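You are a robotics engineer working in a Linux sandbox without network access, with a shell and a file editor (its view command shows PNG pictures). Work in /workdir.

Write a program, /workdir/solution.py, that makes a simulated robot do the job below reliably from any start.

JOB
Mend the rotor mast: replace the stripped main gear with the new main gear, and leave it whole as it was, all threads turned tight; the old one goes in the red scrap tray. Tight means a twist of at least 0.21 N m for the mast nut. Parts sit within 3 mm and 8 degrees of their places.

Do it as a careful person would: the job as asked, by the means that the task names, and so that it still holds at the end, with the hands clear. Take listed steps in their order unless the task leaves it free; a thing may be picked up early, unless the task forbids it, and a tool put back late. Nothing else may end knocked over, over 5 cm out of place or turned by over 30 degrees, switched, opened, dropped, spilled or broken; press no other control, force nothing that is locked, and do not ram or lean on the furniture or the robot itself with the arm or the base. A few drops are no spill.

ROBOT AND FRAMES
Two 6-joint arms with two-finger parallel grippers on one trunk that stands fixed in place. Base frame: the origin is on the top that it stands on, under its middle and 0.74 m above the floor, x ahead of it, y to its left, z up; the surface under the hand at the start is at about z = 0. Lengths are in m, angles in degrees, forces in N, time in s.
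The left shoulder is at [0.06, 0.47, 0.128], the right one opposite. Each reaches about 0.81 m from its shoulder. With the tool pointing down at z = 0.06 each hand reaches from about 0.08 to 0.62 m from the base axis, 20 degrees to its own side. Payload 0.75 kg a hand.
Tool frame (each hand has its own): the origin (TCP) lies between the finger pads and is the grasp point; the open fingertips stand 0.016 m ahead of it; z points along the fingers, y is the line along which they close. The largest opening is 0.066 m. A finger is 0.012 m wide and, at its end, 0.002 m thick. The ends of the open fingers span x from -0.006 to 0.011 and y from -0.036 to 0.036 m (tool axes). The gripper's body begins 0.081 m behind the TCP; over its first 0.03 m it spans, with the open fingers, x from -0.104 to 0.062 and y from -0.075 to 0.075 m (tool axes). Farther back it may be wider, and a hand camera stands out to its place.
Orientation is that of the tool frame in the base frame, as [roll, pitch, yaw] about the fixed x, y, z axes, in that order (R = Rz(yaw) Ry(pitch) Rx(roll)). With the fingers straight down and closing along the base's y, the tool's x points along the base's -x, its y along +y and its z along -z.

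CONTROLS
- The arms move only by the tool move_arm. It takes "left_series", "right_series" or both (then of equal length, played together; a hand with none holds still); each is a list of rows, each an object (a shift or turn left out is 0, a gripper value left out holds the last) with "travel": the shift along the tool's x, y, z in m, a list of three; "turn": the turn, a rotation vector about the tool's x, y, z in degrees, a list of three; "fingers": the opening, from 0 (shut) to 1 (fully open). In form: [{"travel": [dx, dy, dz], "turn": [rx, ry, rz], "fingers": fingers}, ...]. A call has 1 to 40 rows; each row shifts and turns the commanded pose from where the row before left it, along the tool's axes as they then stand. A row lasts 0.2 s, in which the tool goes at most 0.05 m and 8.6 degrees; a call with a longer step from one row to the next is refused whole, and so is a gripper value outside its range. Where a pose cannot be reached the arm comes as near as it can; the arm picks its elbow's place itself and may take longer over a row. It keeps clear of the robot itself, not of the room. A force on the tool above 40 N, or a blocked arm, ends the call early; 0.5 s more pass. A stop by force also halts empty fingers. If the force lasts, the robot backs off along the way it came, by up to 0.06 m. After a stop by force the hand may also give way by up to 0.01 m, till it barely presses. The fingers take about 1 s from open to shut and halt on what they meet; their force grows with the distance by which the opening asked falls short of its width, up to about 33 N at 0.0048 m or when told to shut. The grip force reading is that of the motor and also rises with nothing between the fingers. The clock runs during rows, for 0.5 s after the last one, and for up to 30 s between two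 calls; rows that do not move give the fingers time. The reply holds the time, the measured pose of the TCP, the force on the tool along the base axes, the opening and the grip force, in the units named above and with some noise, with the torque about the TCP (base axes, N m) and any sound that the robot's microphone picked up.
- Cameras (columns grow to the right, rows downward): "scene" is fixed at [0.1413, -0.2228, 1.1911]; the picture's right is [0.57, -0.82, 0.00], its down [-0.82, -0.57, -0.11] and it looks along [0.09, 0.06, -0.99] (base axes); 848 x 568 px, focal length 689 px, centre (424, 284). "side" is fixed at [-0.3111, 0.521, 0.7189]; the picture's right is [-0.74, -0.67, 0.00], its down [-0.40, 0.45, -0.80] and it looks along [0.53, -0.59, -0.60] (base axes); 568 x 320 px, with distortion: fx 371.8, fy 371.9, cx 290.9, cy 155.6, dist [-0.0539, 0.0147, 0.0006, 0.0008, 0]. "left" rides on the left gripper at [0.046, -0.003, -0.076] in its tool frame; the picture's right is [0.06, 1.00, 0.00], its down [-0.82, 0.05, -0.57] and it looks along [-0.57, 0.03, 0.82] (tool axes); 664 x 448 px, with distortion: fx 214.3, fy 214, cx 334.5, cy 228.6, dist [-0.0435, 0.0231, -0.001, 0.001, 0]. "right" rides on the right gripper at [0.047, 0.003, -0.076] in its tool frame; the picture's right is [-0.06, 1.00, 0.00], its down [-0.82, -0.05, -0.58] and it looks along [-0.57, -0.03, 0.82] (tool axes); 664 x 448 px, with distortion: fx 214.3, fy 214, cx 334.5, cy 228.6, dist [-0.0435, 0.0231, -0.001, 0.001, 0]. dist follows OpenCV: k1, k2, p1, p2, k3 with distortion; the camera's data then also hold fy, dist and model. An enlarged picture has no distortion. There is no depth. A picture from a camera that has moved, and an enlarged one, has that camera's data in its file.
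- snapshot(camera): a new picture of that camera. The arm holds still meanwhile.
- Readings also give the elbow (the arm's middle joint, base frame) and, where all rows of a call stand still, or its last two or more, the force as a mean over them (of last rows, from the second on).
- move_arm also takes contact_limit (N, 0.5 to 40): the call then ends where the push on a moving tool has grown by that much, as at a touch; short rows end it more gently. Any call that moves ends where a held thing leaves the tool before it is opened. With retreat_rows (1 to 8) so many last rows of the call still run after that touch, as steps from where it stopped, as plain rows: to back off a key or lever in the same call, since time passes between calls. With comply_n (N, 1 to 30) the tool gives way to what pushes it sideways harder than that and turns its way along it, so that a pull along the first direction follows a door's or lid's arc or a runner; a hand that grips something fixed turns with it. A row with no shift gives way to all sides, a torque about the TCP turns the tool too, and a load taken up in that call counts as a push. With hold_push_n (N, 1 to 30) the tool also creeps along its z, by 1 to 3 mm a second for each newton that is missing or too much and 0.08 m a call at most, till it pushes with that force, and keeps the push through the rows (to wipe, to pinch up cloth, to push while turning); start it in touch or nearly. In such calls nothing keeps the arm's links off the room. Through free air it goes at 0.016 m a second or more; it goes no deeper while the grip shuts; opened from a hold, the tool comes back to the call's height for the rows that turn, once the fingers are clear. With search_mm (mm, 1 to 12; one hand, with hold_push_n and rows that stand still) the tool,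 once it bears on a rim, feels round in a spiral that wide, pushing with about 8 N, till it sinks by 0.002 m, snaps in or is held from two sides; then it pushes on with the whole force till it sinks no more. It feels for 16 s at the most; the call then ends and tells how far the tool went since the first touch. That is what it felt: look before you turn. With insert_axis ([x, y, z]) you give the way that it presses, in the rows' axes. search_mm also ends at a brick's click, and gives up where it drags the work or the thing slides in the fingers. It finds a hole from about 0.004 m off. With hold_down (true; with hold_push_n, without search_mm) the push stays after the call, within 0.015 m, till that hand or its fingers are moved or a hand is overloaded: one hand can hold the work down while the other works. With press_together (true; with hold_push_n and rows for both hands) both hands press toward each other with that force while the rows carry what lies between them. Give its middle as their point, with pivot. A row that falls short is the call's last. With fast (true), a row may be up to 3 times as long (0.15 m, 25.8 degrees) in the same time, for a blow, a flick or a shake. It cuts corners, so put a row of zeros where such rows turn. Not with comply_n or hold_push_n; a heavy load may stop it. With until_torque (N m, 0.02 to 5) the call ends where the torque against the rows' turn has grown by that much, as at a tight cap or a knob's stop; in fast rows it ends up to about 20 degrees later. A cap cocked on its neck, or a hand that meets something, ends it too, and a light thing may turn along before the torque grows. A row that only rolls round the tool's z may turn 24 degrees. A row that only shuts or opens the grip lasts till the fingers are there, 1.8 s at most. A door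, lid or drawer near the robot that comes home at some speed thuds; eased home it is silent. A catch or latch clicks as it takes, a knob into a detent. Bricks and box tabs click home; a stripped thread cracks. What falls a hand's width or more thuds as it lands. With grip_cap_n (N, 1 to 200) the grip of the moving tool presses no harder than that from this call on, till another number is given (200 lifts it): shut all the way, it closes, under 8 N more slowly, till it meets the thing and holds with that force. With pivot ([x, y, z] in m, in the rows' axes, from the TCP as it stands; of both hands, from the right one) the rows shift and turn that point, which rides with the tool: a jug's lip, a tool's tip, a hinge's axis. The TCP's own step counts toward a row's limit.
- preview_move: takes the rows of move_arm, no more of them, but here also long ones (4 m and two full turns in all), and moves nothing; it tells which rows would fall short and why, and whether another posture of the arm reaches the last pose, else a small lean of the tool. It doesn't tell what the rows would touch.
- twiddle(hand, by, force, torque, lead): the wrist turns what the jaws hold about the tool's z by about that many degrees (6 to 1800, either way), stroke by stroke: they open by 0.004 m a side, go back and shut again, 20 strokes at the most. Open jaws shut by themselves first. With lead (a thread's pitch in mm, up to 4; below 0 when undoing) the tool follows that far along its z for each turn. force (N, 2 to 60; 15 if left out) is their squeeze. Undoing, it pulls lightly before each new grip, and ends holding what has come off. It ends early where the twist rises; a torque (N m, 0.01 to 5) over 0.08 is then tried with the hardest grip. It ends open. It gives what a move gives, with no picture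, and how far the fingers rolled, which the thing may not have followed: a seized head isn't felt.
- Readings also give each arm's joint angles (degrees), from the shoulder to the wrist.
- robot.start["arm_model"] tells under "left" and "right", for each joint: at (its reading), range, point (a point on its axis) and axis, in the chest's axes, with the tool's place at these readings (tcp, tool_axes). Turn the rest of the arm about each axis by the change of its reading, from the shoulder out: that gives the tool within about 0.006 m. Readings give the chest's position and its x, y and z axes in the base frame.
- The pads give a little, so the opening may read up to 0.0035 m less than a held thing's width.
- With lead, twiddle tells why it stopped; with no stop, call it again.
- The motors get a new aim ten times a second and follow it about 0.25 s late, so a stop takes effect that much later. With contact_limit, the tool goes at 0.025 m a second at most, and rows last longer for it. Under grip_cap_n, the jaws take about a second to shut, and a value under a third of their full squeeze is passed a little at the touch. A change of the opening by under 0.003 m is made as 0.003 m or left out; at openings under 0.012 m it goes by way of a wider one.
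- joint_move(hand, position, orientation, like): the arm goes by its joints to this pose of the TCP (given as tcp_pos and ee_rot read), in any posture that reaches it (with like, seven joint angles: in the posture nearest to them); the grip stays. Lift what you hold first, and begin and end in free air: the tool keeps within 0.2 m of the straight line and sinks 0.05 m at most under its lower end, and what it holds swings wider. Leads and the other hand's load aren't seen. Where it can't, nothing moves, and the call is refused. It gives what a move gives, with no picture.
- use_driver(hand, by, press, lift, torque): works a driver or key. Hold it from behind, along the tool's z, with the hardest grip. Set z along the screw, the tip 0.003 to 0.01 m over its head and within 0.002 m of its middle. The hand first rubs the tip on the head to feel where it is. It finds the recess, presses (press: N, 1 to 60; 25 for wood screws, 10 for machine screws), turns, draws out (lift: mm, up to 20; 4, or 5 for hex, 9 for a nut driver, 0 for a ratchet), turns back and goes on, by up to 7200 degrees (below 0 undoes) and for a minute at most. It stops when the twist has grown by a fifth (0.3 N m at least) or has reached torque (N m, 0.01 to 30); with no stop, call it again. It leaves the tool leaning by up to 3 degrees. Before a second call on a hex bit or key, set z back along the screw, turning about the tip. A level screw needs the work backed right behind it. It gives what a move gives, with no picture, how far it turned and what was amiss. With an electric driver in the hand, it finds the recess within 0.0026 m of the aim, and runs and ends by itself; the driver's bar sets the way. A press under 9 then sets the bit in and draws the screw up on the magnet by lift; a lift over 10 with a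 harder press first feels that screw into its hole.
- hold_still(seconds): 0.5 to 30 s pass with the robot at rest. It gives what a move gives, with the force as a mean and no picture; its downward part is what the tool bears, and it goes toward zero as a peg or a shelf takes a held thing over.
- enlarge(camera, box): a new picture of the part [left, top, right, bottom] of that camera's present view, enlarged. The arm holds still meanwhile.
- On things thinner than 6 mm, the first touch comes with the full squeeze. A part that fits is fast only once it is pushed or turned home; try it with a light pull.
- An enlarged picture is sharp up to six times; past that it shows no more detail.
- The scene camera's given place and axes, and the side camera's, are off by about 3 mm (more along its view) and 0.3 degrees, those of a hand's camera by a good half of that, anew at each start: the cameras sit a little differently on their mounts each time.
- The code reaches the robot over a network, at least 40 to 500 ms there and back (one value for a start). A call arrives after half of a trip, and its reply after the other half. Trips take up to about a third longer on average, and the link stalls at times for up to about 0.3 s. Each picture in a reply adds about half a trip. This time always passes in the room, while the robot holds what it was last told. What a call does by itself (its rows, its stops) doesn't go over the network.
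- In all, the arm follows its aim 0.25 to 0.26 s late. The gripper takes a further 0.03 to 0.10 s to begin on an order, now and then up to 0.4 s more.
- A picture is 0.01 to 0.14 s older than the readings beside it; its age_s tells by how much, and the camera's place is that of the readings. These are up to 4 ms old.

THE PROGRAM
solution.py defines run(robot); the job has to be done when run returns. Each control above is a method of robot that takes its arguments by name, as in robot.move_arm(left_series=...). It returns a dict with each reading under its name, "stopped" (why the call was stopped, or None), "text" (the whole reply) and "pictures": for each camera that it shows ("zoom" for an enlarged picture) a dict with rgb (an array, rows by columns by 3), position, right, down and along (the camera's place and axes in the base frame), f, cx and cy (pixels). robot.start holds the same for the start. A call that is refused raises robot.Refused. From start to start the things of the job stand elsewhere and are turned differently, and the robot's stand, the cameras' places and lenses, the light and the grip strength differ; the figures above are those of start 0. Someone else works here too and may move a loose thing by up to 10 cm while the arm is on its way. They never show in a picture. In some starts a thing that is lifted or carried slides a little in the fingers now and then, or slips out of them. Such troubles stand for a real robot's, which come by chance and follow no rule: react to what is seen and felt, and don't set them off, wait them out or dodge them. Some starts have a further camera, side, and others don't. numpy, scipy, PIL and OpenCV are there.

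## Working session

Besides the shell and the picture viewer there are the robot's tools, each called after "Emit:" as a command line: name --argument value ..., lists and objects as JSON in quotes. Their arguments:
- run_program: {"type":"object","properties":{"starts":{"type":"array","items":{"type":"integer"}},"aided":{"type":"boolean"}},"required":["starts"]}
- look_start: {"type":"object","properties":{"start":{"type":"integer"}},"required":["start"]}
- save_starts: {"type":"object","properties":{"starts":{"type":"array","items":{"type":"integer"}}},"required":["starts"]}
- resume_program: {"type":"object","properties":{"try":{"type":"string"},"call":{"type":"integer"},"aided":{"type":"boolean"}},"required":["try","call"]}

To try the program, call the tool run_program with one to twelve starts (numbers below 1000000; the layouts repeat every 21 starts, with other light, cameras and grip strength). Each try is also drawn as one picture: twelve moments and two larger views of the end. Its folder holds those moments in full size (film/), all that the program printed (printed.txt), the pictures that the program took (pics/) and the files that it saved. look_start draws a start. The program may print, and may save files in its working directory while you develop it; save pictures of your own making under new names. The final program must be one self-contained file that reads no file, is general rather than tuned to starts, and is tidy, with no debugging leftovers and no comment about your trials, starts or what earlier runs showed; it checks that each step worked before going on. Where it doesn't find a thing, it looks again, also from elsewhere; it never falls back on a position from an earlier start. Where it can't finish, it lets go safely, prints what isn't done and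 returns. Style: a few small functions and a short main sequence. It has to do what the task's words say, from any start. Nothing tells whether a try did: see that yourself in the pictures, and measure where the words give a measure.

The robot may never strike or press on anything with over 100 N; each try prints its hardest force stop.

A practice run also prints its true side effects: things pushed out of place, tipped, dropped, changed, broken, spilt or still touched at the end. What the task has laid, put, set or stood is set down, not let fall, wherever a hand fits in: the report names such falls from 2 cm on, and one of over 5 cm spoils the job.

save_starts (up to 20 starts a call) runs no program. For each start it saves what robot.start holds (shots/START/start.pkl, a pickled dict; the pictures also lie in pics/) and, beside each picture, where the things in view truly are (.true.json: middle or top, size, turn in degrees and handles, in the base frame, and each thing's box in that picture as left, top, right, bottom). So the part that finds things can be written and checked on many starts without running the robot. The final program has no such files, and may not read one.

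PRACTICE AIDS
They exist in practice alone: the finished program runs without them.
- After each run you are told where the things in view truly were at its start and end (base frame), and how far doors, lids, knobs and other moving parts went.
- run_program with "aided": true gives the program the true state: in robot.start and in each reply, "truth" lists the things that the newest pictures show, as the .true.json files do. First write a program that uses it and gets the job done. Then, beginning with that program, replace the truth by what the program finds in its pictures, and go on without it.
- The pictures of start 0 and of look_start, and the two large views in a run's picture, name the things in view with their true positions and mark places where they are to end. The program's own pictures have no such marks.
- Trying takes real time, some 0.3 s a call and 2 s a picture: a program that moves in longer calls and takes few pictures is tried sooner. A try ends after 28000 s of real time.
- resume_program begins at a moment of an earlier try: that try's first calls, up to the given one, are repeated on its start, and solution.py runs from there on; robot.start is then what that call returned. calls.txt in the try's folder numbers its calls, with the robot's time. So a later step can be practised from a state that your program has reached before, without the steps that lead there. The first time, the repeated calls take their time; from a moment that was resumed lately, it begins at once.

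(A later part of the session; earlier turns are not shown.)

Emit:
run_program --starts '[400,20,104,0,210,202]' --aided true

```text
start 400: the program ran to its end; ended at 987 s after 581 calls; force stops 0; side effects: none; picture: runs/042_start400/film.png
truly, at the start (base frame, m): main gear middle [0.284, 0.22, 0.024], turned 128.0 degrees; bearing block middle [0.27, -0.08, 0.088], turned -90.0 degrees; swashplate middle [0.266, -0.08, 0.12], turned -90.0 degrees; rotor head middle [0.27, -0.08, 0.152], turned -90.0 degrees; mast nut middle [0.27, -0.08, 0.174], turned -90.0 degrees; stripped main gear middle [0.27, -0.08, 0.06], turned -90.0 degrees; red scrap tray inside top [0.285, -0.33, 0.014], turned -90.0 degrees; blue tool box lid middle [0.623, 0.355, 0.27], turned to -0.0 degrees (shut 0.0, open 100.0); scrap tray middle [0.285, -0.33, 0.023], turned -90.0 degrees; mast stand middle [0.27, -0.08, 0.093], turned -90.0 degrees; blue tool box middle [0.631, 0.352, 0.115], turned 65.0 degrees; rotor project board middle [0.325, -0.08, 0.01], turned -90.0 degrees; blue tool box latch middle [0.749, 0.392, 0.237], turned to -0.0 degrees (shut 0.0, open 80.0); rotor leaflet middle [0.568, -0.426, 0.133], turned -90.0 degrees
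truly, at the end (base frame, m): main gear middle [0.27, -0.081, 0.06], turned 90.0 degrees; bearing block middle [0.27, -0.08, 0.088], turned -90.0 degrees; swashplate middle [0.266, -0.08, 0.12], turned -89.0 degrees; rotor head middle [0.27, -0.08, 0.152], turned -90.0 degrees; mast nut middle [0.27, -0.081, 0.174], turned -119.0 degrees; stripped main gear middle [0.286, -0.328, 0.028], turned -91.0 degrees; red scrap tray inside top [0.285, -0.33, 0.014], turned -90.0 degrees; scrap tray middle [0.285, -0.33, 0.023], turned -90.0 degrees; rotor leaflet middle [0.568, -0.426, 0.133], turned -90.0 degrees; blue tool box lid middle [0.623, 0.355, 0.27], turned to -0.0 degrees (shut 0.0, open 100.0); blue tool box middle [0.631, 0.352, 0.115], turned 65.0 degrees; mast stand middle [0.27, -0.081, 0.093], turned -90.0 degrees
truly, parts that move: blue tool box lid turns from 0 (shut) to 100 (open) degrees: -0 at the start, -0 to -0 on the way, -0 at the end; blue tool box latch turns from 0 (shut) to 80 (open) degrees: -0 at the start, -0 to -0 on the way, -0 at the end
[244] the left arm does not get to its goal
[250] the left arm does not get to its goal
[444] the rotor head is not where it was

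start 20: the program ran to its end; ended at 1369 s after 679 calls; force stops 0; side effects: none; picture: runs/042_start20/film.png
truly, at the start (base frame, m): main gear middle [0.26, 0.219, 0.024], turned -130.0 degrees; bearing block middle [0.27, -0.08, 0.088], turned -90.0 degrees; swashplate middle [0.266, -0.08, 0.12], turned -90.0 degrees; rotor head middle [0.27, -0.08, 0.152], turned -90.0 degrees; mast nut middle [0.27, -0.08, 0.174], turned -90.0 degrees; stripped main gear middle [0.27, -0.08, 0.06], turned -90.0 degrees; red scrap tray inside top [0.285, -0.33, 0.014], turned -90.0 degrees; blue tool box lid middle [0.623, 0.355, 0.27], turned to -0.0 degrees (shut 0.0, open 100.0); mast stand middle [0.27, -0.08, 0.093], turned -90.0 degrees; scrap tray middle [0.285, -0.33, 0.023], turned -90.0 degrees; blue tool box middle [0.63, 0.352, 0.115], turned 65.0 degrees; rotor project board middle [0.325, -0.08, 0.01], turned -90.0 degrees; rotor leaflet middle [0.603, -0.378, 0.133], turned -90.0 degrees
truly, at the end (base frame, m): main gear middle [0.271, -0.081, 0.06], turned -89.0 degrees; bearing block middle [0.271, -0.08, 0.088], turned -92.0 degrees; swashplate middle [0.267, -0.081, 0.12], turned -89.0 degrees; rotor head middle [0.27, -0.081, 0.152], turned -90.0 degrees; mast nut middle [0.27, -0.08, 0.174], turned -107.0 degrees; stripped main gear middle [0.287, -0.328, 0.028], turned -92.0 degrees; red scrap tray inside top [0.285, -0.33, 0.014], turned -90.0 degrees; scrap tray middle [0.285, -0.33, 0.023], turned -90.0 degrees; blue tool box lid middle [0.623, 0.355, 0.27], turned to -0.0 degrees (shut 0.0, open 100.0); blue tool box middle [0.63, 0.352, 0.115], turned 65.0 degrees; rotor leaflet middle [0.603, -0.378, 0.133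], turned -90.0 degrees; mast stand middle [0.27, -0.08, 0.093], turned -90.0 degrees
truly, parts that move: blue tool box lid turns from 0 (shut) to 100 (open) degrees: -0 at the start, -0 to -0 on the way, -0 at the end
[303] the new gear has tipped between the fingers
[393] the new gear does not go down the mast

start 104: the program ran to its end; ended at 1139 s after 608 calls; force stops 0; side effects: none; picture: runs/042_start104/film.png
truly, at the start (base frame, m): main gear middle [0.26, 0.219, 0.024], turned -130.0 degrees; bearing block middle [0.27, -0.08, 0.088], turned -90.0 degrees; swashplate middle [0.266, -0.08, 0.12], turned -90.0 degrees; rotor head middle [0.27, -0.08, 0.152], turned -90.0 degrees; mast nut middle [0.27, -0.08, 0.174], turned -90.0 degrees; stripped main gear middle [0.27, -0.08, 0.06], turned -90.0 degrees; red scrap tray inside top [0.285, -0.33, 0.014], turned -90.0 degrees; blue tool box lid middle [0.623, 0.355, 0.27], turned to -0.0 degrees (shut 0.0, open 100.0); scrap tray middle [0.285, -0.33, 0.023], turned -90.0 degrees; blue tool box middle [0.63, 0.352, 0.115], turned 65.0 degrees; mast stand middle [0.27, -0.08, 0.093], turned -90.0 degrees; rotor project board middle [0.325, -0.08, 0.01], turned -90.0 degrees; rotor leaflet middle [0.603, -0.378, 0.133], turned -90.0 degrees
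truly, at the end (base frame, m): main gear middle [0.27, -0.081, 0.06], turned -90.0 degrees; bearing block middle [0.27, -0.08, 0.088], turned -90.0 degrees; swashplate middle [0.266, -0.08, 0.12], turned -89.0 degrees; rotor head middle [0.27, -0.081, 0.152], turned -90.0 degrees; mast nut middle [0.27, -0.081, 0.174], turned -110.0 degrees; stripped main gear middle [0.287, -0.324, 0.028], turned -91.0 degrees; red scrap tray inside top [0.285, -0.33, 0.014], turned -90.0 degrees; scrap tray middle [0.285, -0.33, 0.023], turned -90.0 degrees; blue tool box lid middle [0.623, 0.355, 0.27], turned to -0.0 degrees (shut 0.0, open 100.0); blue tool box middle [0.63, 0.352, 0.115], turned 65.0 degrees; rotor leaflet middle [0.603, -0.378, 0.133], turned -90.0 degrees; mast stand middle [0.27, -0.081, 0.093], turned -90.0 degrees
truly, parts that move: blue tool box lid turns from 0 (shut) to 100 (open) degrees: -0 at the start, -0 to -0 on the way, -0 at the end
[258] the left arm does not get to its goal
[336] the new gear does not go down the mast

start 0: the program ran to its end; ended at 1159 s after 610 calls; force stops 0; side effects: none; picture: runs/042_start0/film.png
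truly, at the start (base frame, m): main gear middle [0.272, 0.258, 0.024], turned -121.0 degrees; bearing block middle [0.27, -0.08, 0.088], turned -90.0 degrees; swashplate middle [0.266, -0.08, 0.12], turned -90.0 degrees; rotor head middle [0.27, -0.08, 0.152], turned -90.0 degrees; mast nut middle [0.27, -0.08, 0.174], turned -90.0 degrees; stripped main gear middle [0.27, -0.08, 0.06], turned -90.0 degrees; red scrap tray inside top [0.285, -0.33, 0.014], turned -90.0 degrees; mast stand middle [0.27, -0.08, 0.093], turned -90.0 degrees; scrap tray middle [0.285, -0.33, 0.023], turned -90.0 degrees; rotor project board middle [0.325, -0.08, 0.01], turned -90.0 degrees; rotor leaflet middle [0.575, -0.415, 0.133], turned -92.0 degrees; blue tool box lid middle [0.623, 0.355, 0.27], turned to -0.0 degrees (shut 0.0, open 100.0)
truly, at the end (base frame, m): main gear middle [0.271, -0.081, 0.06], turned -90.0 degrees; bearing block middle [0.271, -0.08, 0.088], turned -90.0 degrees; swashplate middle [0.266, -0.081, 0.12], turned -89.0 degrees; rotor head middle [0.27, -0.081, 0.152], turned -90.0 degrees; mast nut middle [0.27, -0.081, 0.174], turned -84.0 degrees; stripped main gear middle [0.288, -0.327, 0.028], turned -90.0 degrees; red scrap tray inside top [0.285, -0.33, 0.014], turned -90.0 degrees; scrap tray middle [0.285, -0.33, 0.023], turned -90.0 degrees; rotor leaflet middle [0.575, -0.415, 0.133], turned -92.0 degrees; blue tool box lid middle [0.623, 0.355, 0.27], turned to -0.0 degrees (shut 0.0, open 100.0); blue tool box middle [0.63, 0.352, 0.115], turned 65.0 degrees
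truly, parts that move: blue tool box lid turns from 0 (shut) to 100 (open) degrees: -0 at the start, -0 to -0 on the way, -0 at the end
[263] the new gear is not between the fingers
[282] the new gear is not where it was
[344] the new gear is not between the fingers

start 210: the program ran to its end; ended at 1018 s after 491 calls; force stops 0; side effects: none; picture: runs/042_start210/film.png
truly, at the start (base frame, m): main gear middle [0.272, 0.258, 0.024], turned -121.0 degrees; bearing block middle [0.27, -0.08, 0.088], turned -90.0 degrees; swashplate middle [0.266, -0.08, 0.12], turned -90.0 degrees; rotor head middle [0.27, -0.08, 0.152], turned -90.0 degrees; mast nut middle [0.27, -0.08, 0.174], turned -90.0 degrees; stripped main gear middle [0.27, -0.08, 0.06], turned -90.0 degrees; red scrap tray inside top [0.285, -0.33, 0.014], turned -90.0 degrees; mast stand middle [0.27, -0.08, 0.093], turned -90.0 degrees; scrap tray middle [0.285, -0.33, 0.023], turned -90.0 degrees; rotor project board middle [0.325, -0.08, 0.01], turned -90.0 degrees; rotor leaflet middle [0.575, -0.415, 0.133], turned -92.0 degrees; blue tool box lid middle [0.623, 0.355, 0.27], turned to -0.0 degrees (shut 0.0, open 100.0)
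truly, at the end (base frame, m): main gear middle [0.27, -0.08, 0.06], turned -89.0 degrees; bearing block middle [0.27, -0.079, 0.088], turned -90.0 degrees; swashplate middle [0.266, -0.08, 0.12], turned -89.0 degrees; rotor head middle [0.27, -0.079, 0.152], turned -90.0 degrees; mast nut middle [0.27, -0.08, 0.174], turned -84.0 degrees; stripped main gear middle [0.287, -0.327, 0.028], turned -91.0 degrees; red scrap tray inside top [0.285, -0.33, 0.014], turned -90.0 degrees; scrap tray middle [0.285, -0.33, 0.023], turned -90.0 degrees; rotor leaflet middle [0.575, -0.415, 0.133], turned -92.0 degrees; blue tool box lid middle [0.623, 0.355, 0.27], turned to -0.0 degrees (shut 0.0, open 100.0); blue tool box middle [0.63, 0.352, 0.115], turned 65.0 degrees
truly, parts that move: blue tool box lid turns from 0 (shut) to 100 (open) degrees: -0 at the start, -0 to -0 on the way, -0 at the end

start 202: the program ran to its end; ended at 1101 s after 632 calls; force stops 0; side effects: none; picture: runs/042_start202/film.png
truly, at the start (base frame, m): main gear middle [0.287, 0.22, 0.024], turned 71.0 degrees; bearing block middle [0.27, -0.08, 0.088], turned -90.0 degrees; swashplate middle [0.266, -0.08, 0.12], turned -90.0 degrees; rotor head middle [0.27, -0.08, 0.152], turned -90.0 degrees; mast nut middle [0.27, -0.08, 0.174], turned -90.0 degrees; stripped main gear middle [0.27, -0.08, 0.06], turned -90.0 degrees; red scrap tray inside top [0.285, -0.33, 0.014], turned -90.0 degrees; scrap tray middle [0.285, -0.33, 0.023], turned -90.0 degrees; blue tool box lid middle [0.623, 0.355, 0.27], turned to -0.0 degrees (shut 0.0, open 100.0); mast stand middle [0.27, -0.08, 0.093], turned -90.0 degrees; rotor project board middle [0.325, -0.08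, 0.01], turned -90.0 degrees; rotor leaflet middle [0.58, -0.409, 0.133], turned -88.0 degrees; blue tool box middle [0.63, 0.352, 0.115], turned 65.0 degrees
truly, at the end (base frame, m): main gear middle [0.27, -0.08, 0.06], turned 90.0 degrees; bearing block middle [0.27, -0.08, 0.088], turned -90.0 degrees; swashplate middle [0.266, -0.08, 0.12], turned -90.0 degrees; rotor head middle [0.27, -0.079, 0.152], turned -91.0 degrees; mast nut middle [0.27, -0.08, 0.174], turned -119.0 degrees; stripped main gear middle [0.289, -0.326, 0.028], turned -90.0 degrees; red scrap tray inside top [0.285, -0.33, 0.014], turned -90.0 degrees; scrap tray middle [0.285, -0.33, 0.023], turned -90.0 degrees; rotor leaflet middle [0.58, -0.409, 0.133], turned -88.0 degrees; blue tool box lid middle [0.623, 0.355, 0.27], turned to -0.0 degrees (shut 0.0, open 100.0); blue tool box middle [0.63, 0.352, 0.115], turned 65.0 degrees
truly, parts that move: blue tool box lid turns from 0 (shut) to 100 (open) degrees: -0 at the start, -0 to -0 on the way, -0 at the end
[124] the rotor head is not between the fingers
[466] the rotor head does not go down the mast
[501] the rotor head is not between the fingers
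```

```bash
cd /workdir/runs; grep -h "BOARD" 042_*/log.txt; for s in 400; do sed -n '/==== step 7/,/==== step 8/p' 042_start$s/log.txt | cut -c1-190 | head -60; done; grep -nE "whereabouts|MOVED|r0.45" 042_start400/log.txt | cut -c1-170
```

```text
[13] BOARD s0.74 [274.4 -66.3   0. ] y-5.3 l0.0
[13] BOARD s0.87 [268.  -91.3   0. ] y6.7 l0.0
[13] BOARD s0.90 [267.3 -91.3   0. ] y6.8 l0.0
[13] BOARD s0.81 [276.1 -70.7   0. ] y-4.1 l0.0
[13] BOARD s0.80 [278.2 -61.2   0. ] y-5.4 l0.0
[9] BOARD s0.78 [270.1 -76.7   0. ] y0.1 l0.0
==== step 7 fit the new gear at call 233 (577 s, cpu 50)
[234]   move x1 to [ 50. 300. 281.] err [-0.2 -0.7 -2.3] [ 0.7  0.1 -0.1]
[235]   move x1 to [ 50. 300. 220.] err [-1.   0.1 -0.6] [ 0.3 -0.3 -0.1]
[236] look True s0.80 shift [-3.2  2.8  2.3] [-2.2  1.6  3.9] at [ 46. 303. 222.]
[238]   move x1 to [  0. 120. 220.] err [-0.2  0.3  0.5] [ 0.3 -0.5  0.1]
[239] look True s0.83 shift [-1.1 -0.2 -0. ] [-0.  -0.1  0.1] at [ -1. 120. 220.]
[239] whereabouts new gear 0 [ 225.6 -199.7    9.1] y9.6 l8.4 skipped
[241]   move x1 to [ 11. 527. 280.] err [-2.7  1.9 -1.8] [-0.4 -0.1 -0.2]
[242] spot new gear True r0.45 c0 s0.51 t0.94 [ 228.6 -385.1   11.1] y-28.3 l0.4 |est-true [ 214.7 -685.1    1.1] ty218.0 tt0
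[242] whereabouts new gear 1 [ 228.6 -385.1   11.1] y-28.3 l0.4 
[243] !! None left hand out of reach, approached as far as the arm can: row 17 (row 17: the arm is stretched; short by 0.008 m and 1.0 degrees) [('left', array([  8., 529., 278.]), [0.3967, 
[244] !! None left hand out of reach, approached as far as the arm can: row 25 (row 25: the arm is stretched; short by 0.031 m and 6.0 degrees) [('left', array([125.,  52., 206.]), [0.3648, 
[244] PRINT the left arm does not get to its goal
[245] !! None left hand out of reach, approached as far as the arm can: row 8 (row 8: joint 5 at its end (1 is at the shoulder); short by 0.046 m and 3.0 degrees) [('left', array([ 93.,  79.
[249] !! None left hand out of reach, approached as far as the arm can: row 1 (row 1: joint 5 at its end (1 is at the shoulder); short by 0.042 m and 2.0 degrees) [('left', array([-101.,  26
[250] !! None left hand out of reach, approached as far as the arm can: row 1 (row 1: joint 5 at its end (1 is at the shoulder); short by 0.006 m and 3.0 degrees) [('left', array([-102.,  26
[250] PRINT the left arm does not get to its goal
[251] !! None left hand out of reach, approached as far as the arm can: row 1 (row 1: joint 5 at its end (1 is at the shoulder); short by 0.008 m and 4.0 degrees) [('left', array([-106.,  26
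[255]   move x1 to [ 50. 300. 387.] err [ 0.2  1.2 -3.7] [-0.5 -0.2  4.1]
[258]   move x3 to [ 50. 300. 220.] err [ 0.9 -0.2 -2.2] [-0.2 -0.   3.2]
[259] look True s0.82 shift [-0.4  0.1 -0.2] [-0.1  0.1 -0. ] at [ 50. 300. 218.]
[265]   move x5 to [  0. 120. 220.] err [ 3.6 -4.4  0.8] [-0.5 -0.2  1.2]
[266] look True s0.84 shift [ 0.2 -0.1  0. ] [ 0.  -0.1  0.1] at [  4. 115. 221.]
[266] whereabouts new gear 0 [ 228.6 -385.1   11.1] y-28.3 l0.4 skipped
[268]   move x1 to [ 11. 527. 280.] err [-4.8 -1.7 -2.9] [-1.7 -0.4  0.9]
[269] spot new gear False r0.45 c0 s0.10 t-1.00 [ 228.6 -385.1   11.1] y-28.3 l0.4 |est-true [ 214.7 -685.1    1.1] ty218.0 tt0
[269] whereabouts new gear 1 [ 0.  0. 46.] y-28.3 l0.0 
[270]   move x1 to [  0.   0. 225.] err [ 0.9 -1.   5.7] [-0.5 -0.1  0.6]
[271] look True s0.84 shift [0.4 0.4 0.5] [-0. -0.  0.] at [  1.  -1. 231.]
[272] spot new gear False r0.006 c0 s0.21 t-1.00 [ 0.  0. 46.] y-28.3 l0.0 |est-true [ -14. -300.   36.] ty218.0 tt0
[272] whereabouts new gear 2 [110. 130.  10.] y-28.3 l0.0 
[273]   move x1 to [110. 130. 214.] err [ 2.3 -0.4  6.4] [-0.6 -0.2  0.3]
[275]   move x2 to [110. 130. 140.] err [ 1.9 -2.   1.5] [-0.4 -0.2  0. ]
[276] look True s0.93 shift [-0.2 -0.3 -0.9] [ 0.1  0.  -0. ] at [112. 128. 141.]
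[276] spot new gear False r0.12 c0 s0.24 t-1.00 [110. 130.  10.] y-28.3 l0.0 |est-true [  96. -170.    0.] ty218.0 tt0
[276] whereabouts new gear 3 [-50. 130.  10.] y-28.3 l0.0 
[279]   move x1 to [-50. 130. 225.] err [-1.9 -1.   0.3] [-0.2 -0.4  0.4]
[280]   move x1 to [-50. 130. 140.] err [-0.7 -1.6  3.1] [-0.4 -0.4  0.3]
[281] look True s0.82 shift [-0.  -0.4  0.3] [-0.1 -0.1 -0.1] at [-51. 128. 143.]
[281] spot new gear False r0.12 c0 s0.35 t-1.00 [-50. 130.  10.] y-28.3 l0.0 |est-true [ -64. -170.    0.] ty218.0 tt0
[281] whereabouts new gear 4 [110. 270.  10.] y-28.3 l0.0 
[284]   move x1 to [110. 270. 225.] err [ 1.5 -0.3 -0.7] [-0.3  0.3  0.1]
[285]   move x1 to [110. 270. 140.] err [-0.9 -0.7  0.3] [-0.5  0.1  0.1]
[286] look True s0.99 shift [-0.5 -0.1 -0.2] [0.  0.1 0. ] at [109. 269. 140.]
[286] spot new gear True r0.12 c0 s0.66 t1.00 [ 14.  299.    9.8] y40.5 l0.3 |est-true [-0.1 -0.9 -0.2] ty218.0 tt0
[287]   move x1 to [ 14. 299. 140.] err [ 0.7  0.8 -0.5] [ 0.1 -0.2 -0.3]
[288] look True s0.86 shift [-0.2 -0.2 -0. ] [-0.  -0.  -0.1] at [ 14. 300. 140.]
[288] spot new gear True r0.12 c0 s0.59 t1.00 [ 14.1 300.   10.7] y38.4 l0.9 |est-true [0.2 0.2 0.7] ty218.0 tt0
[290]   move x1 to [ 17. 298. 139.] err [ 0.2 -0.5 -0.5] [-0.2  0.1 -0.2]
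[291]   move x1 to [ 17. 298.  72.] err [-0.2  0.2 -0.5] [0.  0.1 0.1]
[292] look True s0.92 shift [ 0.1  0.1 -0.3] [ 0.   0.  -0.1] at [ 16. 299.  71.]
[293] spot new gear True r0.01 c0 s0.66 t1.00 [ 14.1 299.8   9.1] y39.0 l0.3 |est-true [ 0.  -0.1 -0.9] ty218.0 tt0
[294]   move x1 to [ 16. 298.  52.] err [-0.3 -0.9  0.3] [-0.1 -0.  -0.3]
[295]   move x1 to [ 16. 298.  40.] err [0.6 0.1 0. ] [ 0.  0. -0.]
[298]   move x1 to [ 71. 197.  91.] err [-0.6  0.6 -1.2] [0.2 0.  0.2]
[299] look True s0.95 shift [ 0.1 -0.1  0.3] [-0.1 -0.   0.1] at [ 70. 198.  90.]
[300] hold True new gear s0.70 w0.0305 d [ 0.3  0.2 -0.2] [-0.  -0.   1.7] part [ 69.7 200.9  59.2] y-1.3 l0.1 |est-true [-0.3 -0.1 -0.8] ty179.0 tt0
[301]   move x1 to [ 70. 197.  53.] err [ 0.5  0.1 -0.5] [0.1 0.  0. ]
[302] lower x1 -0.3 part [ 71.3 199.2   9.7] y0.3 l0.1 F[0.3, 0.0, 16.9]
[309]   move x1 to [  0.   0. 220.] err [0.5 0.1 1.6] [-0.2 -0.4  0.1]
7:[10] spot new gear True r0.45 c0 s0.51 t1.00 [ 225.6 -199.7    9.1] y9.6 l8.4 |est-true [ 213.  -498.2   -1. ] ty218.0 tt0
8:[11] spot scrap tray True r0.45 c0 s0.90 t1.00 [  15.7 -246.7    9.6] y-0.8 l0.9 |est-true [ 0.9  3.2 -0.9] ty0.0 tt0
52:[77] whereabouts mast nut 0 [ -0.2  -0.  174.4] y0.0 l0.0 
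68:[98] whereabouts rotor head 0 [  0.   0. 138.] y0.0 l0.0 
85:[127] whereabouts swashplate 0 [  0.   0. 102.] y0.0 l0.0 
102:[154] whereabouts bearing block 0 [ 0.  0. 74.] y0.0 l0.0 
119:[181] whereabouts scrap tray 0 [  15.7 -246.7    9.6] y-0.8 l0.9 skipped
121:[186] spot scrap tray True r0.45 c0 s0.93 t1.00 [  14.6 -246.1   10.2] y-0.5 l1.0 |est-true [-0.2  3.8 -0.3] ty0.0 tt0
122:[186] whereabouts scrap tray 1 [  14.6 -246.1   10.2] y-0.5 l1.0 
127:[189] whereabouts stripped gear 0 [ 0.  0. 46.] y0.0 l0.0 
143:[215] whereabouts scrap tray 0 [  14.3 -251.     5.5] y0.0 l0.3 skipped
145:[220] spot scrap tray True r0.45 c0 s0.91 t0.80 [  15.5 -246.9    9.3] y-0.6 l0.8 |est-true [ 0.7  3.1 -1.2] ty0.0 tt0
146:[220] whereabouts scrap tray 1 [  15.5 -246.9    9.3] y-0.6 l0.8 
151:[223] whereabouts stripped gear 0 [  16.7 -247.7   14. ] y-0.1 l0.0 skipped
153:[227] spot stripped gear True r0.45 c0 s0.79 t0.92 [  20.7 -252.1    9. ] y-22.5 l1.1 |est-true [ 4.5 -3.9 -5. ] ty-1.0 tt0
154:[227] whereabouts stripped gear 1 [  20.7 -252.1    9. ] y-22.5 l1.1 
166:[239] whereabouts new gear 0 [ 225.6 -199.7    9.1] y9.6 l8.4 skipped
168:[242] spot new gear True r0.45 c0 s0.51 t0.94 [ 228.6 -385.1   11.1] y-28.3 l0.4 |est-true [ 214.7 -685.1    1.1] ty218.0 tt0
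169:[242] whereabouts new gear 1 [ 228.6 -385.1   11.1] y-28.3 l0.4 
183:[266] whereabouts new gear 0 [ 228.6 -385.1   11.1] y-28.3 l0.4 skipped
185:[269] spot new gear False r0.45 c0 s0.10 t-1.00 [ 228.6 -385.1   11.1] y-28.3 l0.4 |est-true [ 214.7 -685.1    1.1] ty218.0 tt0
186:[269] whereabouts new gear 1 [ 0.  0. 46.] y-28.3 l0.0 
190:[272] whereabouts new gear 2 [110. 130.  10.] y-28.3 l0.0 
195:[276] whereabouts new gear 3 [-50. 130.  10.] y-28.3 l0.0 
200:[281] whereabouts new gear 4 [110. 270.  10.] y-28.3 l0.0 
223:[312] whereabouts new gear 0 [ 71.3 199.2  10. ] y0.3 l0.0 skipped
225:[316] spot new gear True r0.45 c0 s0.83 t1.00 [ 72.1 200.7   9.9] y-0.8 l1.4 |est-true [ 0.8 -0.2 -0.1] ty180.0 tt0
226:[316] whereabouts new gear 1 [ 72.1 200.7   9.9] y-0.8 l1.4 
251:[358] whereabouts bearing block 0 [ -39.7 -123.8   10. ] y-89.9 l0.0 skipped
253:[360] spot bearing block True r0.45 c0 s0.84 t1.00 [ -37.7 -124.3    9.5] y-89.9 l0.1 |est-true [ 1.3  0.7 -0.5] ty-90.0 tt0
254:[360] whereabouts bearing block 1 [ -37.7 -124.3    9.5] y-89.9 l0.1 
273:[397] whereabouts swashplate 0 [  39.7 -124.3   10. ] y-89.9 l0.0 skipped
275:[399] spot swashplate True r0.45 c0 s0.79 t0.83 [  40.9 -125.     9.5] y-99.4 l0.3 |est-true [ 2.6  1.1 -0.5] ty270.0 tt0
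276:[399] whereabouts swashplate 1 [  40.9 -125.     9.5] y-99.4 l0.3 
295:[432] whereabouts rotor head 0 [130.  -69.4  10. ] y0.2 l0.0 skipped
297:[434] spot rotor head True r0.45 c0 s0.76 t0.99 [129.  -68.9  10. ] y-0.1 l3.6 |est-true [-0.1  1.1 -0.5] ty0.0 tt0
298:[434] whereabouts rotor head 1 [129.  -68.9  10. ] y-0.1 l3.6 
304:[442] MOVED rotor head [0.4, -0.15, 0.025] (call 441) -> [0.391, -0.067, 0.025] yaw -90.0->-93.0 tilt 0
310:[449] whereabouts rotor head 0 [129.9 -69.7   8.2] y0.5 l0.9 skipped
312:[454] spot rotor head True r0.45 c0 s0.77 t0.84 [119.3  14.7  10.1] y-3.2 l4.1 |est-true [-0.7  1.6 -0.4] ty-3.0 tt0
313:[454] whereabouts rotor head 1 [119.3  14.7  10.1] y-3.2 l4.1 
332:[485] whereabouts mast nut 0 [ 134.3 -218.4   10. ] y-0.0 l0.0 skipped
334:[487] spot mast nut True r0.45 c0 s0.78 t1.00 [ 133.9 -218.7    9.4] y-0.0 l0.0 |est-true [ 0.9  1.3 -0.6] ty150.0 tt0
335:[487] whereabouts mast nut 1 [ 133.9 -218.7    9.4] y-0.0 l0.0 
396:[577] whereabouts rotor head 0 [  0.2  -0.4 137.6] y-0.0 l0.2 
```

```bash
cd /workdir/runs; for s in 20 104; do echo "=== $s"; sed -n '/==== step 7/,/==== step 8/p' 042_start$s/log.txt | grep -v "move x1" | cut -c1-175 | head -48; done
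```

```text
=== 20
==== step 7 fit the new gear at call 230 (667 s, cpu 52)
[233] look True s0.85 shift [-43.   -8.1   5.2] [-2.4  3.8  9.4] at [  6. 293. 220.]
[236] look False s0.26 shift [0. 0. 0.] [0. 0. 0.] at [  3. 120. 224.]
[239] look False s0.48 shift [0. 0. 0.] [0. 0. 0.] at [ -3. 198. 229.]
[241] look True s0.74 shift [-1.7  2.4 -1. ] [ 0.5  0.3 -0. ] at [ 48. 300. 217.]
[241] whereabouts new gear 0 [ 26.7 316.2  10.1] y-46.2 l2.6 
[244] look True s0.90 shift [-1.6  0.7  0.1] [ 0.   0.1 -0.1] at [ 25. 317. 139.]
[244] spot new gear True r0.12 c0 s0.65 t1.00 [ -9.3 299.   11.1] y-39.8 l0.9 |est-true [0.9 0.1 1.1] ty-40.0 tt0
[246] look True s0.73 shift [ 1.9 -0.7  0.5] [-0.1 -0.2 -0. ] at [ -8. 297. 141.]
[246] spot new gear True r0.12 c0 s0.66 t1.00 [ -9.8 303.2  11.2] y-39.7 l1.6 |est-true [0.4 4.5 1.2] ty-40.0 tt0
[249] look True s0.78 shift [ 0.  -0.9 -0.5] [-0. -0. -0.] at [ -8. 299.  74.]
[250] spot new gear True r0.01 c0 s0.68 t1.00 [ -9.7 303.   10. ] y-40.8 l0.2 |est-true [0.3 4.1 0. ] ty-40.0 tt0
[253]   move x2 to [ -9. 300.  41.] err [-0.2  0.3  0.9] [-0.1  0.   0.1]
[257] look True s0.56 shift [2.6 0.8 1.6] [ 0.  -0.2 -0. ] at [ 74. 199.  93.]
[258] hold True new gear s0.69 w0.0304 d [-0.7  0.2  0.2] [ 0.1 -0.3 -0.1] part [ 71.9 201.2  61.4] y-0.1 l0.2 |est-true [-9.2 -6.8  3.4] ty1.0 tt0
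[260] lower x1 3.3 part [ 71.1 199.9  13.3] y-0.5 l0.2 F[-3.7, 6.3, 21.6]
[268] look False s0.23 shift [0. 0. 0.] [0. 0. 0.] at [ -1.  -2. 221.]
[273]   move x5 to [  0.   0. 140.] err [-4.3 -0.2 -1.5] [ 0.2  0.2 -0.5]
[274] look False s0.17 shift [0. 0. 0.] [0. 0. 0.] at [ -4.  -0. 139.]
[274] whereabouts new gear 0 [ 71.1 199.9  10. ] y-0.5 l0.0 
[279] look True s0.66 shift [ 2.7 -0.2  1.8] [-0.2 -0.6  0. ] at [ 75. 201. 141.]
[279] spot new gear True r0.12 c0 s0.60 t1.00 [ 75.9 198.2  12.8] y1.5 l2.9 |est-true [-3.5 -8.2  2.8] ty1.0 tt0
[283] look True s0.63 shift [1.1 0.1 1. ] [ 0.  -0.4 -0.1] at [ 77. 203.  75.]
[284] spot new gear True r0.01 c0 s0.68 t1.00 [ 72.1 198.7  15.6] y-0.1 l2.5 |est-true [-6.4 -8.   5.6] ty1.0 tt0
[286]   move x2 to [ 72. 202.  59.] err [0.5 1.1 0.1] [ 0.   0.2 -0.3]
[289]   move x3 to [ 72. 202.  47.] err [ 0.7 -0.3  1.5] [-0.3 -0.2 -0. ]
[296] look False s0.35 shift [0. 0. 0.] [0. 0. 0.] at [ -1.   3. 231.]
[297] hold True new gear s0.68 w0.031 d [0.7 0.2 0.6] [-0.   0.2 -0.1] part [  0.4   1.2 199.3] y0.1 l0.6 |est-true [-25.7  -1.9   6.3] ty1.0 tt3
[299] lower x1 133.7 part [  2.   -3.1 179.8] y0.3 l1.7 F[5.1, -9.2, 9.4]
[302] look False s0.19 shift [0. 0. 0.] [0. 0. 0.] at [ -3.   4. 231.]
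[303] hold True new gear s0.61 w0.0307 d [ 3.5 -0.6 -3.3] [-1.3 14.7 -4.7] part [ -3.9   5.6 199.8] y5.4 l15.0 |est-true [-26.1  -1.5   6.3] ty6.0 tt16
[303] PRINT the new gear has tipped between the fingers
[307] look True s0.41 shift [4.4 0.8 1.8] [ 0.2 -1.   0.2] at [ 72. 206.  94.]
[308] hold True new gear s0.59 w0.0307 d [ 0.1 -0.2  0.5] [ 0.5  0.2 -0.1] part [ 74.4 200.2  63.5] y-0.5 l0.7 |est-true [-1.7 -4.9  5.5] ty2.0 tt3
[310] lower x1 3.1 part [ 72.2 196.   13.3] y0.7 l1.8 F[0.8, -1.5, 10.8]
[320] look True s0.75 shift [-3.4  3.8 -1.8] [ 0.8  1.7 -0.2] at [ 46. 305. 216.]
[323] look False s0.63 shift [0. 0. 0.] [0. 0. 0.] at [ -0. 118. 221.]
[326] look False s0.52 shift [0. 0. 0.] [0. 0. 0.] at [  2. 200. 228.]
[328] look True s0.83 shift [-2.2  0.  -1.4] [0.2 0.2 0.6] at [ 50. 300. 218.]
[328] whereabouts new gear 0 [ 72.2 196.   10. ] y0.7 l0.0 
[331] look True s0.71 shift [ 2.3  1.1 -0. ] [ 0.1 -0.1  0.4] at [ 75. 197. 140.]
[331] spot new gear True r0.12 c0 s0.65 t1.00 [ 74.1 199.7  13.4] y4.4 l1.2 |est-true [-2.  -1.   3.4] ty4.0 tt0
[334] look True s0.83 shift [-0.6 -0.1 -0.7] [-0.1  0.1  0.1] at [ 75. 197.  76.]
[335] spot new gear True r0.01 c0 s0.64 t1.00 [ 73.3 200.1  13. ] y3.2 l0.3 |est-true [-2.7 -1.   3. ] ty4.0 tt0
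[341] look True s0.86 shift [ 1.7  0.7 -3.1] [ 0.1 -0.2  0.1] at [ 74. 197.  85.]
[342] hold True new gear s0.69 w0.0313 d [-0.8  0.2  0.5] [-0.2 -0.2 -0. ] part [ 73.  199.1  53.3] y0.0 l0.4 |est-true [-1.1  0.   0.3] ty1.0 tt0
[344] lower x1 0.6 part [ 70.3 199.6  10.6] y0.2 l0.5 F[-1.8, 1.3, 17.8]
[352] look False s0.28 shift [0. 0. 0.] [0. 0. 0.] at [  0.   1. 223.]
=== 104
==== step 7 fit the new gear at call 220 (617 s, cpu 51)
[223] look True s0.87 shift [-41.4  -8.1   4.3] [-2.4  4.2  9.3] at [  9. 291. 223.]
[225] look False s0.47 shift [0. 0. 0.] [0. 0. 0.] at [  0. 121. 222.]
[228] look False s0.59 shift [0. 0. 0.] [0. 0. 0.] at [ -0. 199. 228.]
[230] look True s0.74 shift [-1.8  2.1 -1.3] [ 0.5  0.3 -0.1] at [ 48. 301. 217.]
[230] whereabouts new gear 0 [ 28.8 311.9  10.6] y-46.1 l0.4 
[233] look True s0.94 shift [-1.4  0.7  0.6] [-0.   0.1 -0. ] at [ 27. 313. 142.]
[233] spot new gear True r0.12 c0 s0.60 t1.00 [ -9.3 298.6  10.4] y-39.6 l0.8 |est-true [ 0.8 -0.3  0.4] ty-40.0 tt0
[235] look True s0.73 shift [ 1.4 -0.4  0.2] [-0.1 -0.1 -0. ] at [ -9. 298. 139.]
[235] spot new gear True r0.12 c0 s0.68 t1.00 [ -9.9 304.2   9.8] y-40.3 l1.2 |est-true [ 0.2  5.5 -0.2] ty-40.0 tt0
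[238] look True s0.74 shift [-0.  -0.7 -0.4] [-0.1 -0.  -0.2] at [ -8. 302.  71.]
[239] spot new gear True r0.01 c0 s0.68 t1.00 [ -9.8 304.6   9.7] y-40.8 l0.2 |est-true [ 0.2  5.7 -0.3] ty-40.0 tt0
[245] look True s0.57 shift [3.4 0.3 2.5] [-0.1 -0.3  0. ] at [ 76. 199.  94.]
[246] hold True new gear s0.72 w0.0304 d [ 0.3  0.4 -0.6] [-0.1 -0.2 -0.1] part [ 74.1 201.7  63.4] y0.1 l0.4 |est-true [-9.  -7.3  3.4] ty1.0 tt0
[248] lower x1 3.6 part [ 70.1 199.1  13.6] y-0.4 l0.3 F[-5.3, 5.0, 19.4]
[256] look False s0.29 shift [0. 0. 0.] [0. 0. 0.] at [  2.  -1. 221.]
[258] PRINT the left arm does not get to its goal
[266] look True s0.88 shift [-1.2  3.9 -0.3] [0.3 0.8 0.4] at [ 49. 305. 216.]
[269] look False s0.47 shift [0. 0. 0.] [0. 0. 0.] at [ -1. 121. 216.]
[272] look True s0.93 shift [ 8.3 -4.3 -0.9] [-0.6 -0.6  0. ] at [  9. 196. 225.]
[272] whereabouts new gear 0 [ 70.1 199.1  10. ] y-0.4 l0.0 
[275] look True s0.97 shift [ 0.4  0.9 -1.5] [0.3 0.  0. ] at [ 70. 201. 138.]
[275] spot new gear True r0.12 c0 s0.64 t1.00 [ 78.3 204.3   9.8] y1.9 l1.3 |est-true [ 0.4 -1.4 -0.2] ty1.0 tt0
[278] look True s0.98 shift [ 0.3  0.2 -0.7] [ 0.1 -0.1 -0.1] at [ 81. 203.  70.]
[279] spot new gear True r0.01 c0 s0.69 t1.00 [ 77.9 204.3   9.8] y0.5 l0.4 |est-true [-0.2 -1.8 -0.2] ty1.0 tt0
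[285] look True s0.98 shift [-0.2 -0.4  0.1] [-0.1  0.   0. ] at [ 71. 197.  87.]
[286] hold True new gear s0.72 w0.0313 d [ 0.7  0.5 -0.1] [-0.  -0.  -0.3] part [ 69.3 200.4  56.4] y0.5 l0.2 |est-true [-0.7 -1.6 -0.6] ty1.0 tt0
[288] lower x1 0.7 part [ 70.3 199.1  10.7] y-0.1 l0.2 F[-2.0, 2.0, 19.2]
[296] look False s0.27 shift [0. 0. 0.] [0. 0. 0.] at [ -1.   1. 223.]
[298] look False s0.20 shift [0. 0. 0.] [0. 0. 0.] at [  1.   0. 142.]
[298] whereabouts new gear 0 [ 70.3 199.1  10. ] y-0.1 l0.0 
[303] look True s0.97 shift [-0.3  0.5  0.3] [0.1 0.1 0. ] at [ 70. 200. 141.]
[303] spot new gear True r0.12 c0 s0.65 t1.00 [ 71.3 198.4   9.6] y0.0 l1.3 |est-true [ 0.3 -1.3 -0.4] ty0.0 tt0
[307] look True s0.67 shift [0.8 0.4 0.6] [ 0.1 -0.3 -0. ] at [ 71. 202.  72.]
[308] spot new gear True r0.01 c0 s0.70 t1.00 [ 70.2 201.1  10.6] y0.6 l1.4 |est-true [-0.5  1.2  0.6] ty0.0 tt0
[317] look True s0.39 shift [ 1.9  0.5 -0.1] [ 0.1 -0.2  0.1] at [  0.   4. 231.]
[318] hold True new gear s0.69 w0.0307 d [ 1.4  0.5 -0.8] [-0.5  0.  -0.4] part [  1.2   3.1 199.5] y0.6 l0.6 |est-true [-8.9  1.  -0.5] ty1.0 tt2
[321]   move x3 to [ -1.   1. 212.] err [-0.5  0.5 -0.8] [ 0.3 -0.1 -0.2]
[322] lower x1 128.9 part [  0.4  -1.8 174.9] y0.2 l1.0 F[2.1, -5.7, 10.4]
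[325] look False s0.26 shift [0. 0. 0.] [0. 0. 0.] at [ -0.   1. 230.]
[326] hold True new gear s0.71 w0.0307 d [ 0.4 -0.1 -0.3] [ 0.   1.6 -0.6] part [  0.4   0.6 198.9] y0.6 l1.7 |est-true [-9.4  1.2 -0.1] ty1.0 tt2
[328]   move x2 to [ -1.   1. 212.] err [ 0.2 -0.4 -1.8] [ 0.3  0.1 -0. ]
[329] lower x1 129.0 part [  0.4  -0.7 175.1] y0.2 l1.2 F[3.5, -8.0, 4.9]
[332] look False s0.21 shift [0. 0. 0.] [0. 0. 0.] at [ -1.   3. 234.]
[333] hold True new gear s0.68 w0.0307 d [ 0.1 -0.  -0. ] [-0.1  0.3 -0.1] part [ -0.3   2.1 202.7] y0.4 l0.1 |est-true [-9.3  1.  -0.3] ty1.0 tt2
[335] lower x1 128.9 part [  0.9  -2.5 175. ] y-0.2 l1.0 F[0.8, -2.8, 9.7]
[336] PRINT the new gear does not go down the mast
[340] look True s0.90 shift [ 2.7 -0.3 -0.1] [ 0.1 -0.5 -0.2] at [ 72. 200.  91.]
```

```bash
cd /workdir/dev && ls && wc -l p1.py p2.py p3.py p4.py hooks.py && cat build.sh
```

```text
__pycache__
a.pkl
a.png
an1.py
an2.py
an3.py
an4.py
an5.py
an6.py
b.pkl
b.png
b1.pkl
b1.py
b2.py
build.sh
c.png
cal1.py
cal2.py
cal3.py
cal4.py
cal5.py
cal6.py
core.py
fb1.py
fb2.py
fb3.py
fb4.py
fb5.py
fit0.py
fit1.py
g1.pkl
g1.py
g2.py
g3.py
g4.pkl
g4.py
g5.py
g6.pkl
g6.py
g7.py
g8.py
g9.py
h1.py
hooks.py
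k1.pkl
k1.py
k2.py
k3.py
k4.py
k5.pkl
k5.py
k6.py
k7.py
lay.py
lay2.py
lib.py
m0.png
m1.py
m12.png
m18.png
m2.py
m3.py
m6.png
margin.py
mont.py
n1.py
near.py
o1.txt
o2.txt
old
p1.py
p2.py
p3.py
p4.py
plot.py
r1.py
rec.py
s1.py
s2.pkl
s2.py
s3.py
s4.py
s5.py
sw.py
t1.py
t2.py
t3.py
u1.py
u2.pkl
u2.py
u3.py
u4.py
u5.py
u6.py
u7.py
u8.py
vis.py
x1.py
  310 p1.py
   97 p2.py
  240 p3.py
  511 p4.py
  123 hooks.py
 1281 total
#!/bin/bash
# build.sh final | build.sh dev 'python lines'
cd /workdir/dev
if [ "$1" = final ]; then cat p1.py p2.py p3.py p4.py > ../solution.py; else (cat p1.py p2.py p3.py p4.py hooks.py; echo "$2") > ../solution.py; fi
python -c "import ast;ast.parse(open('/workdir/solution.py').read())"
```

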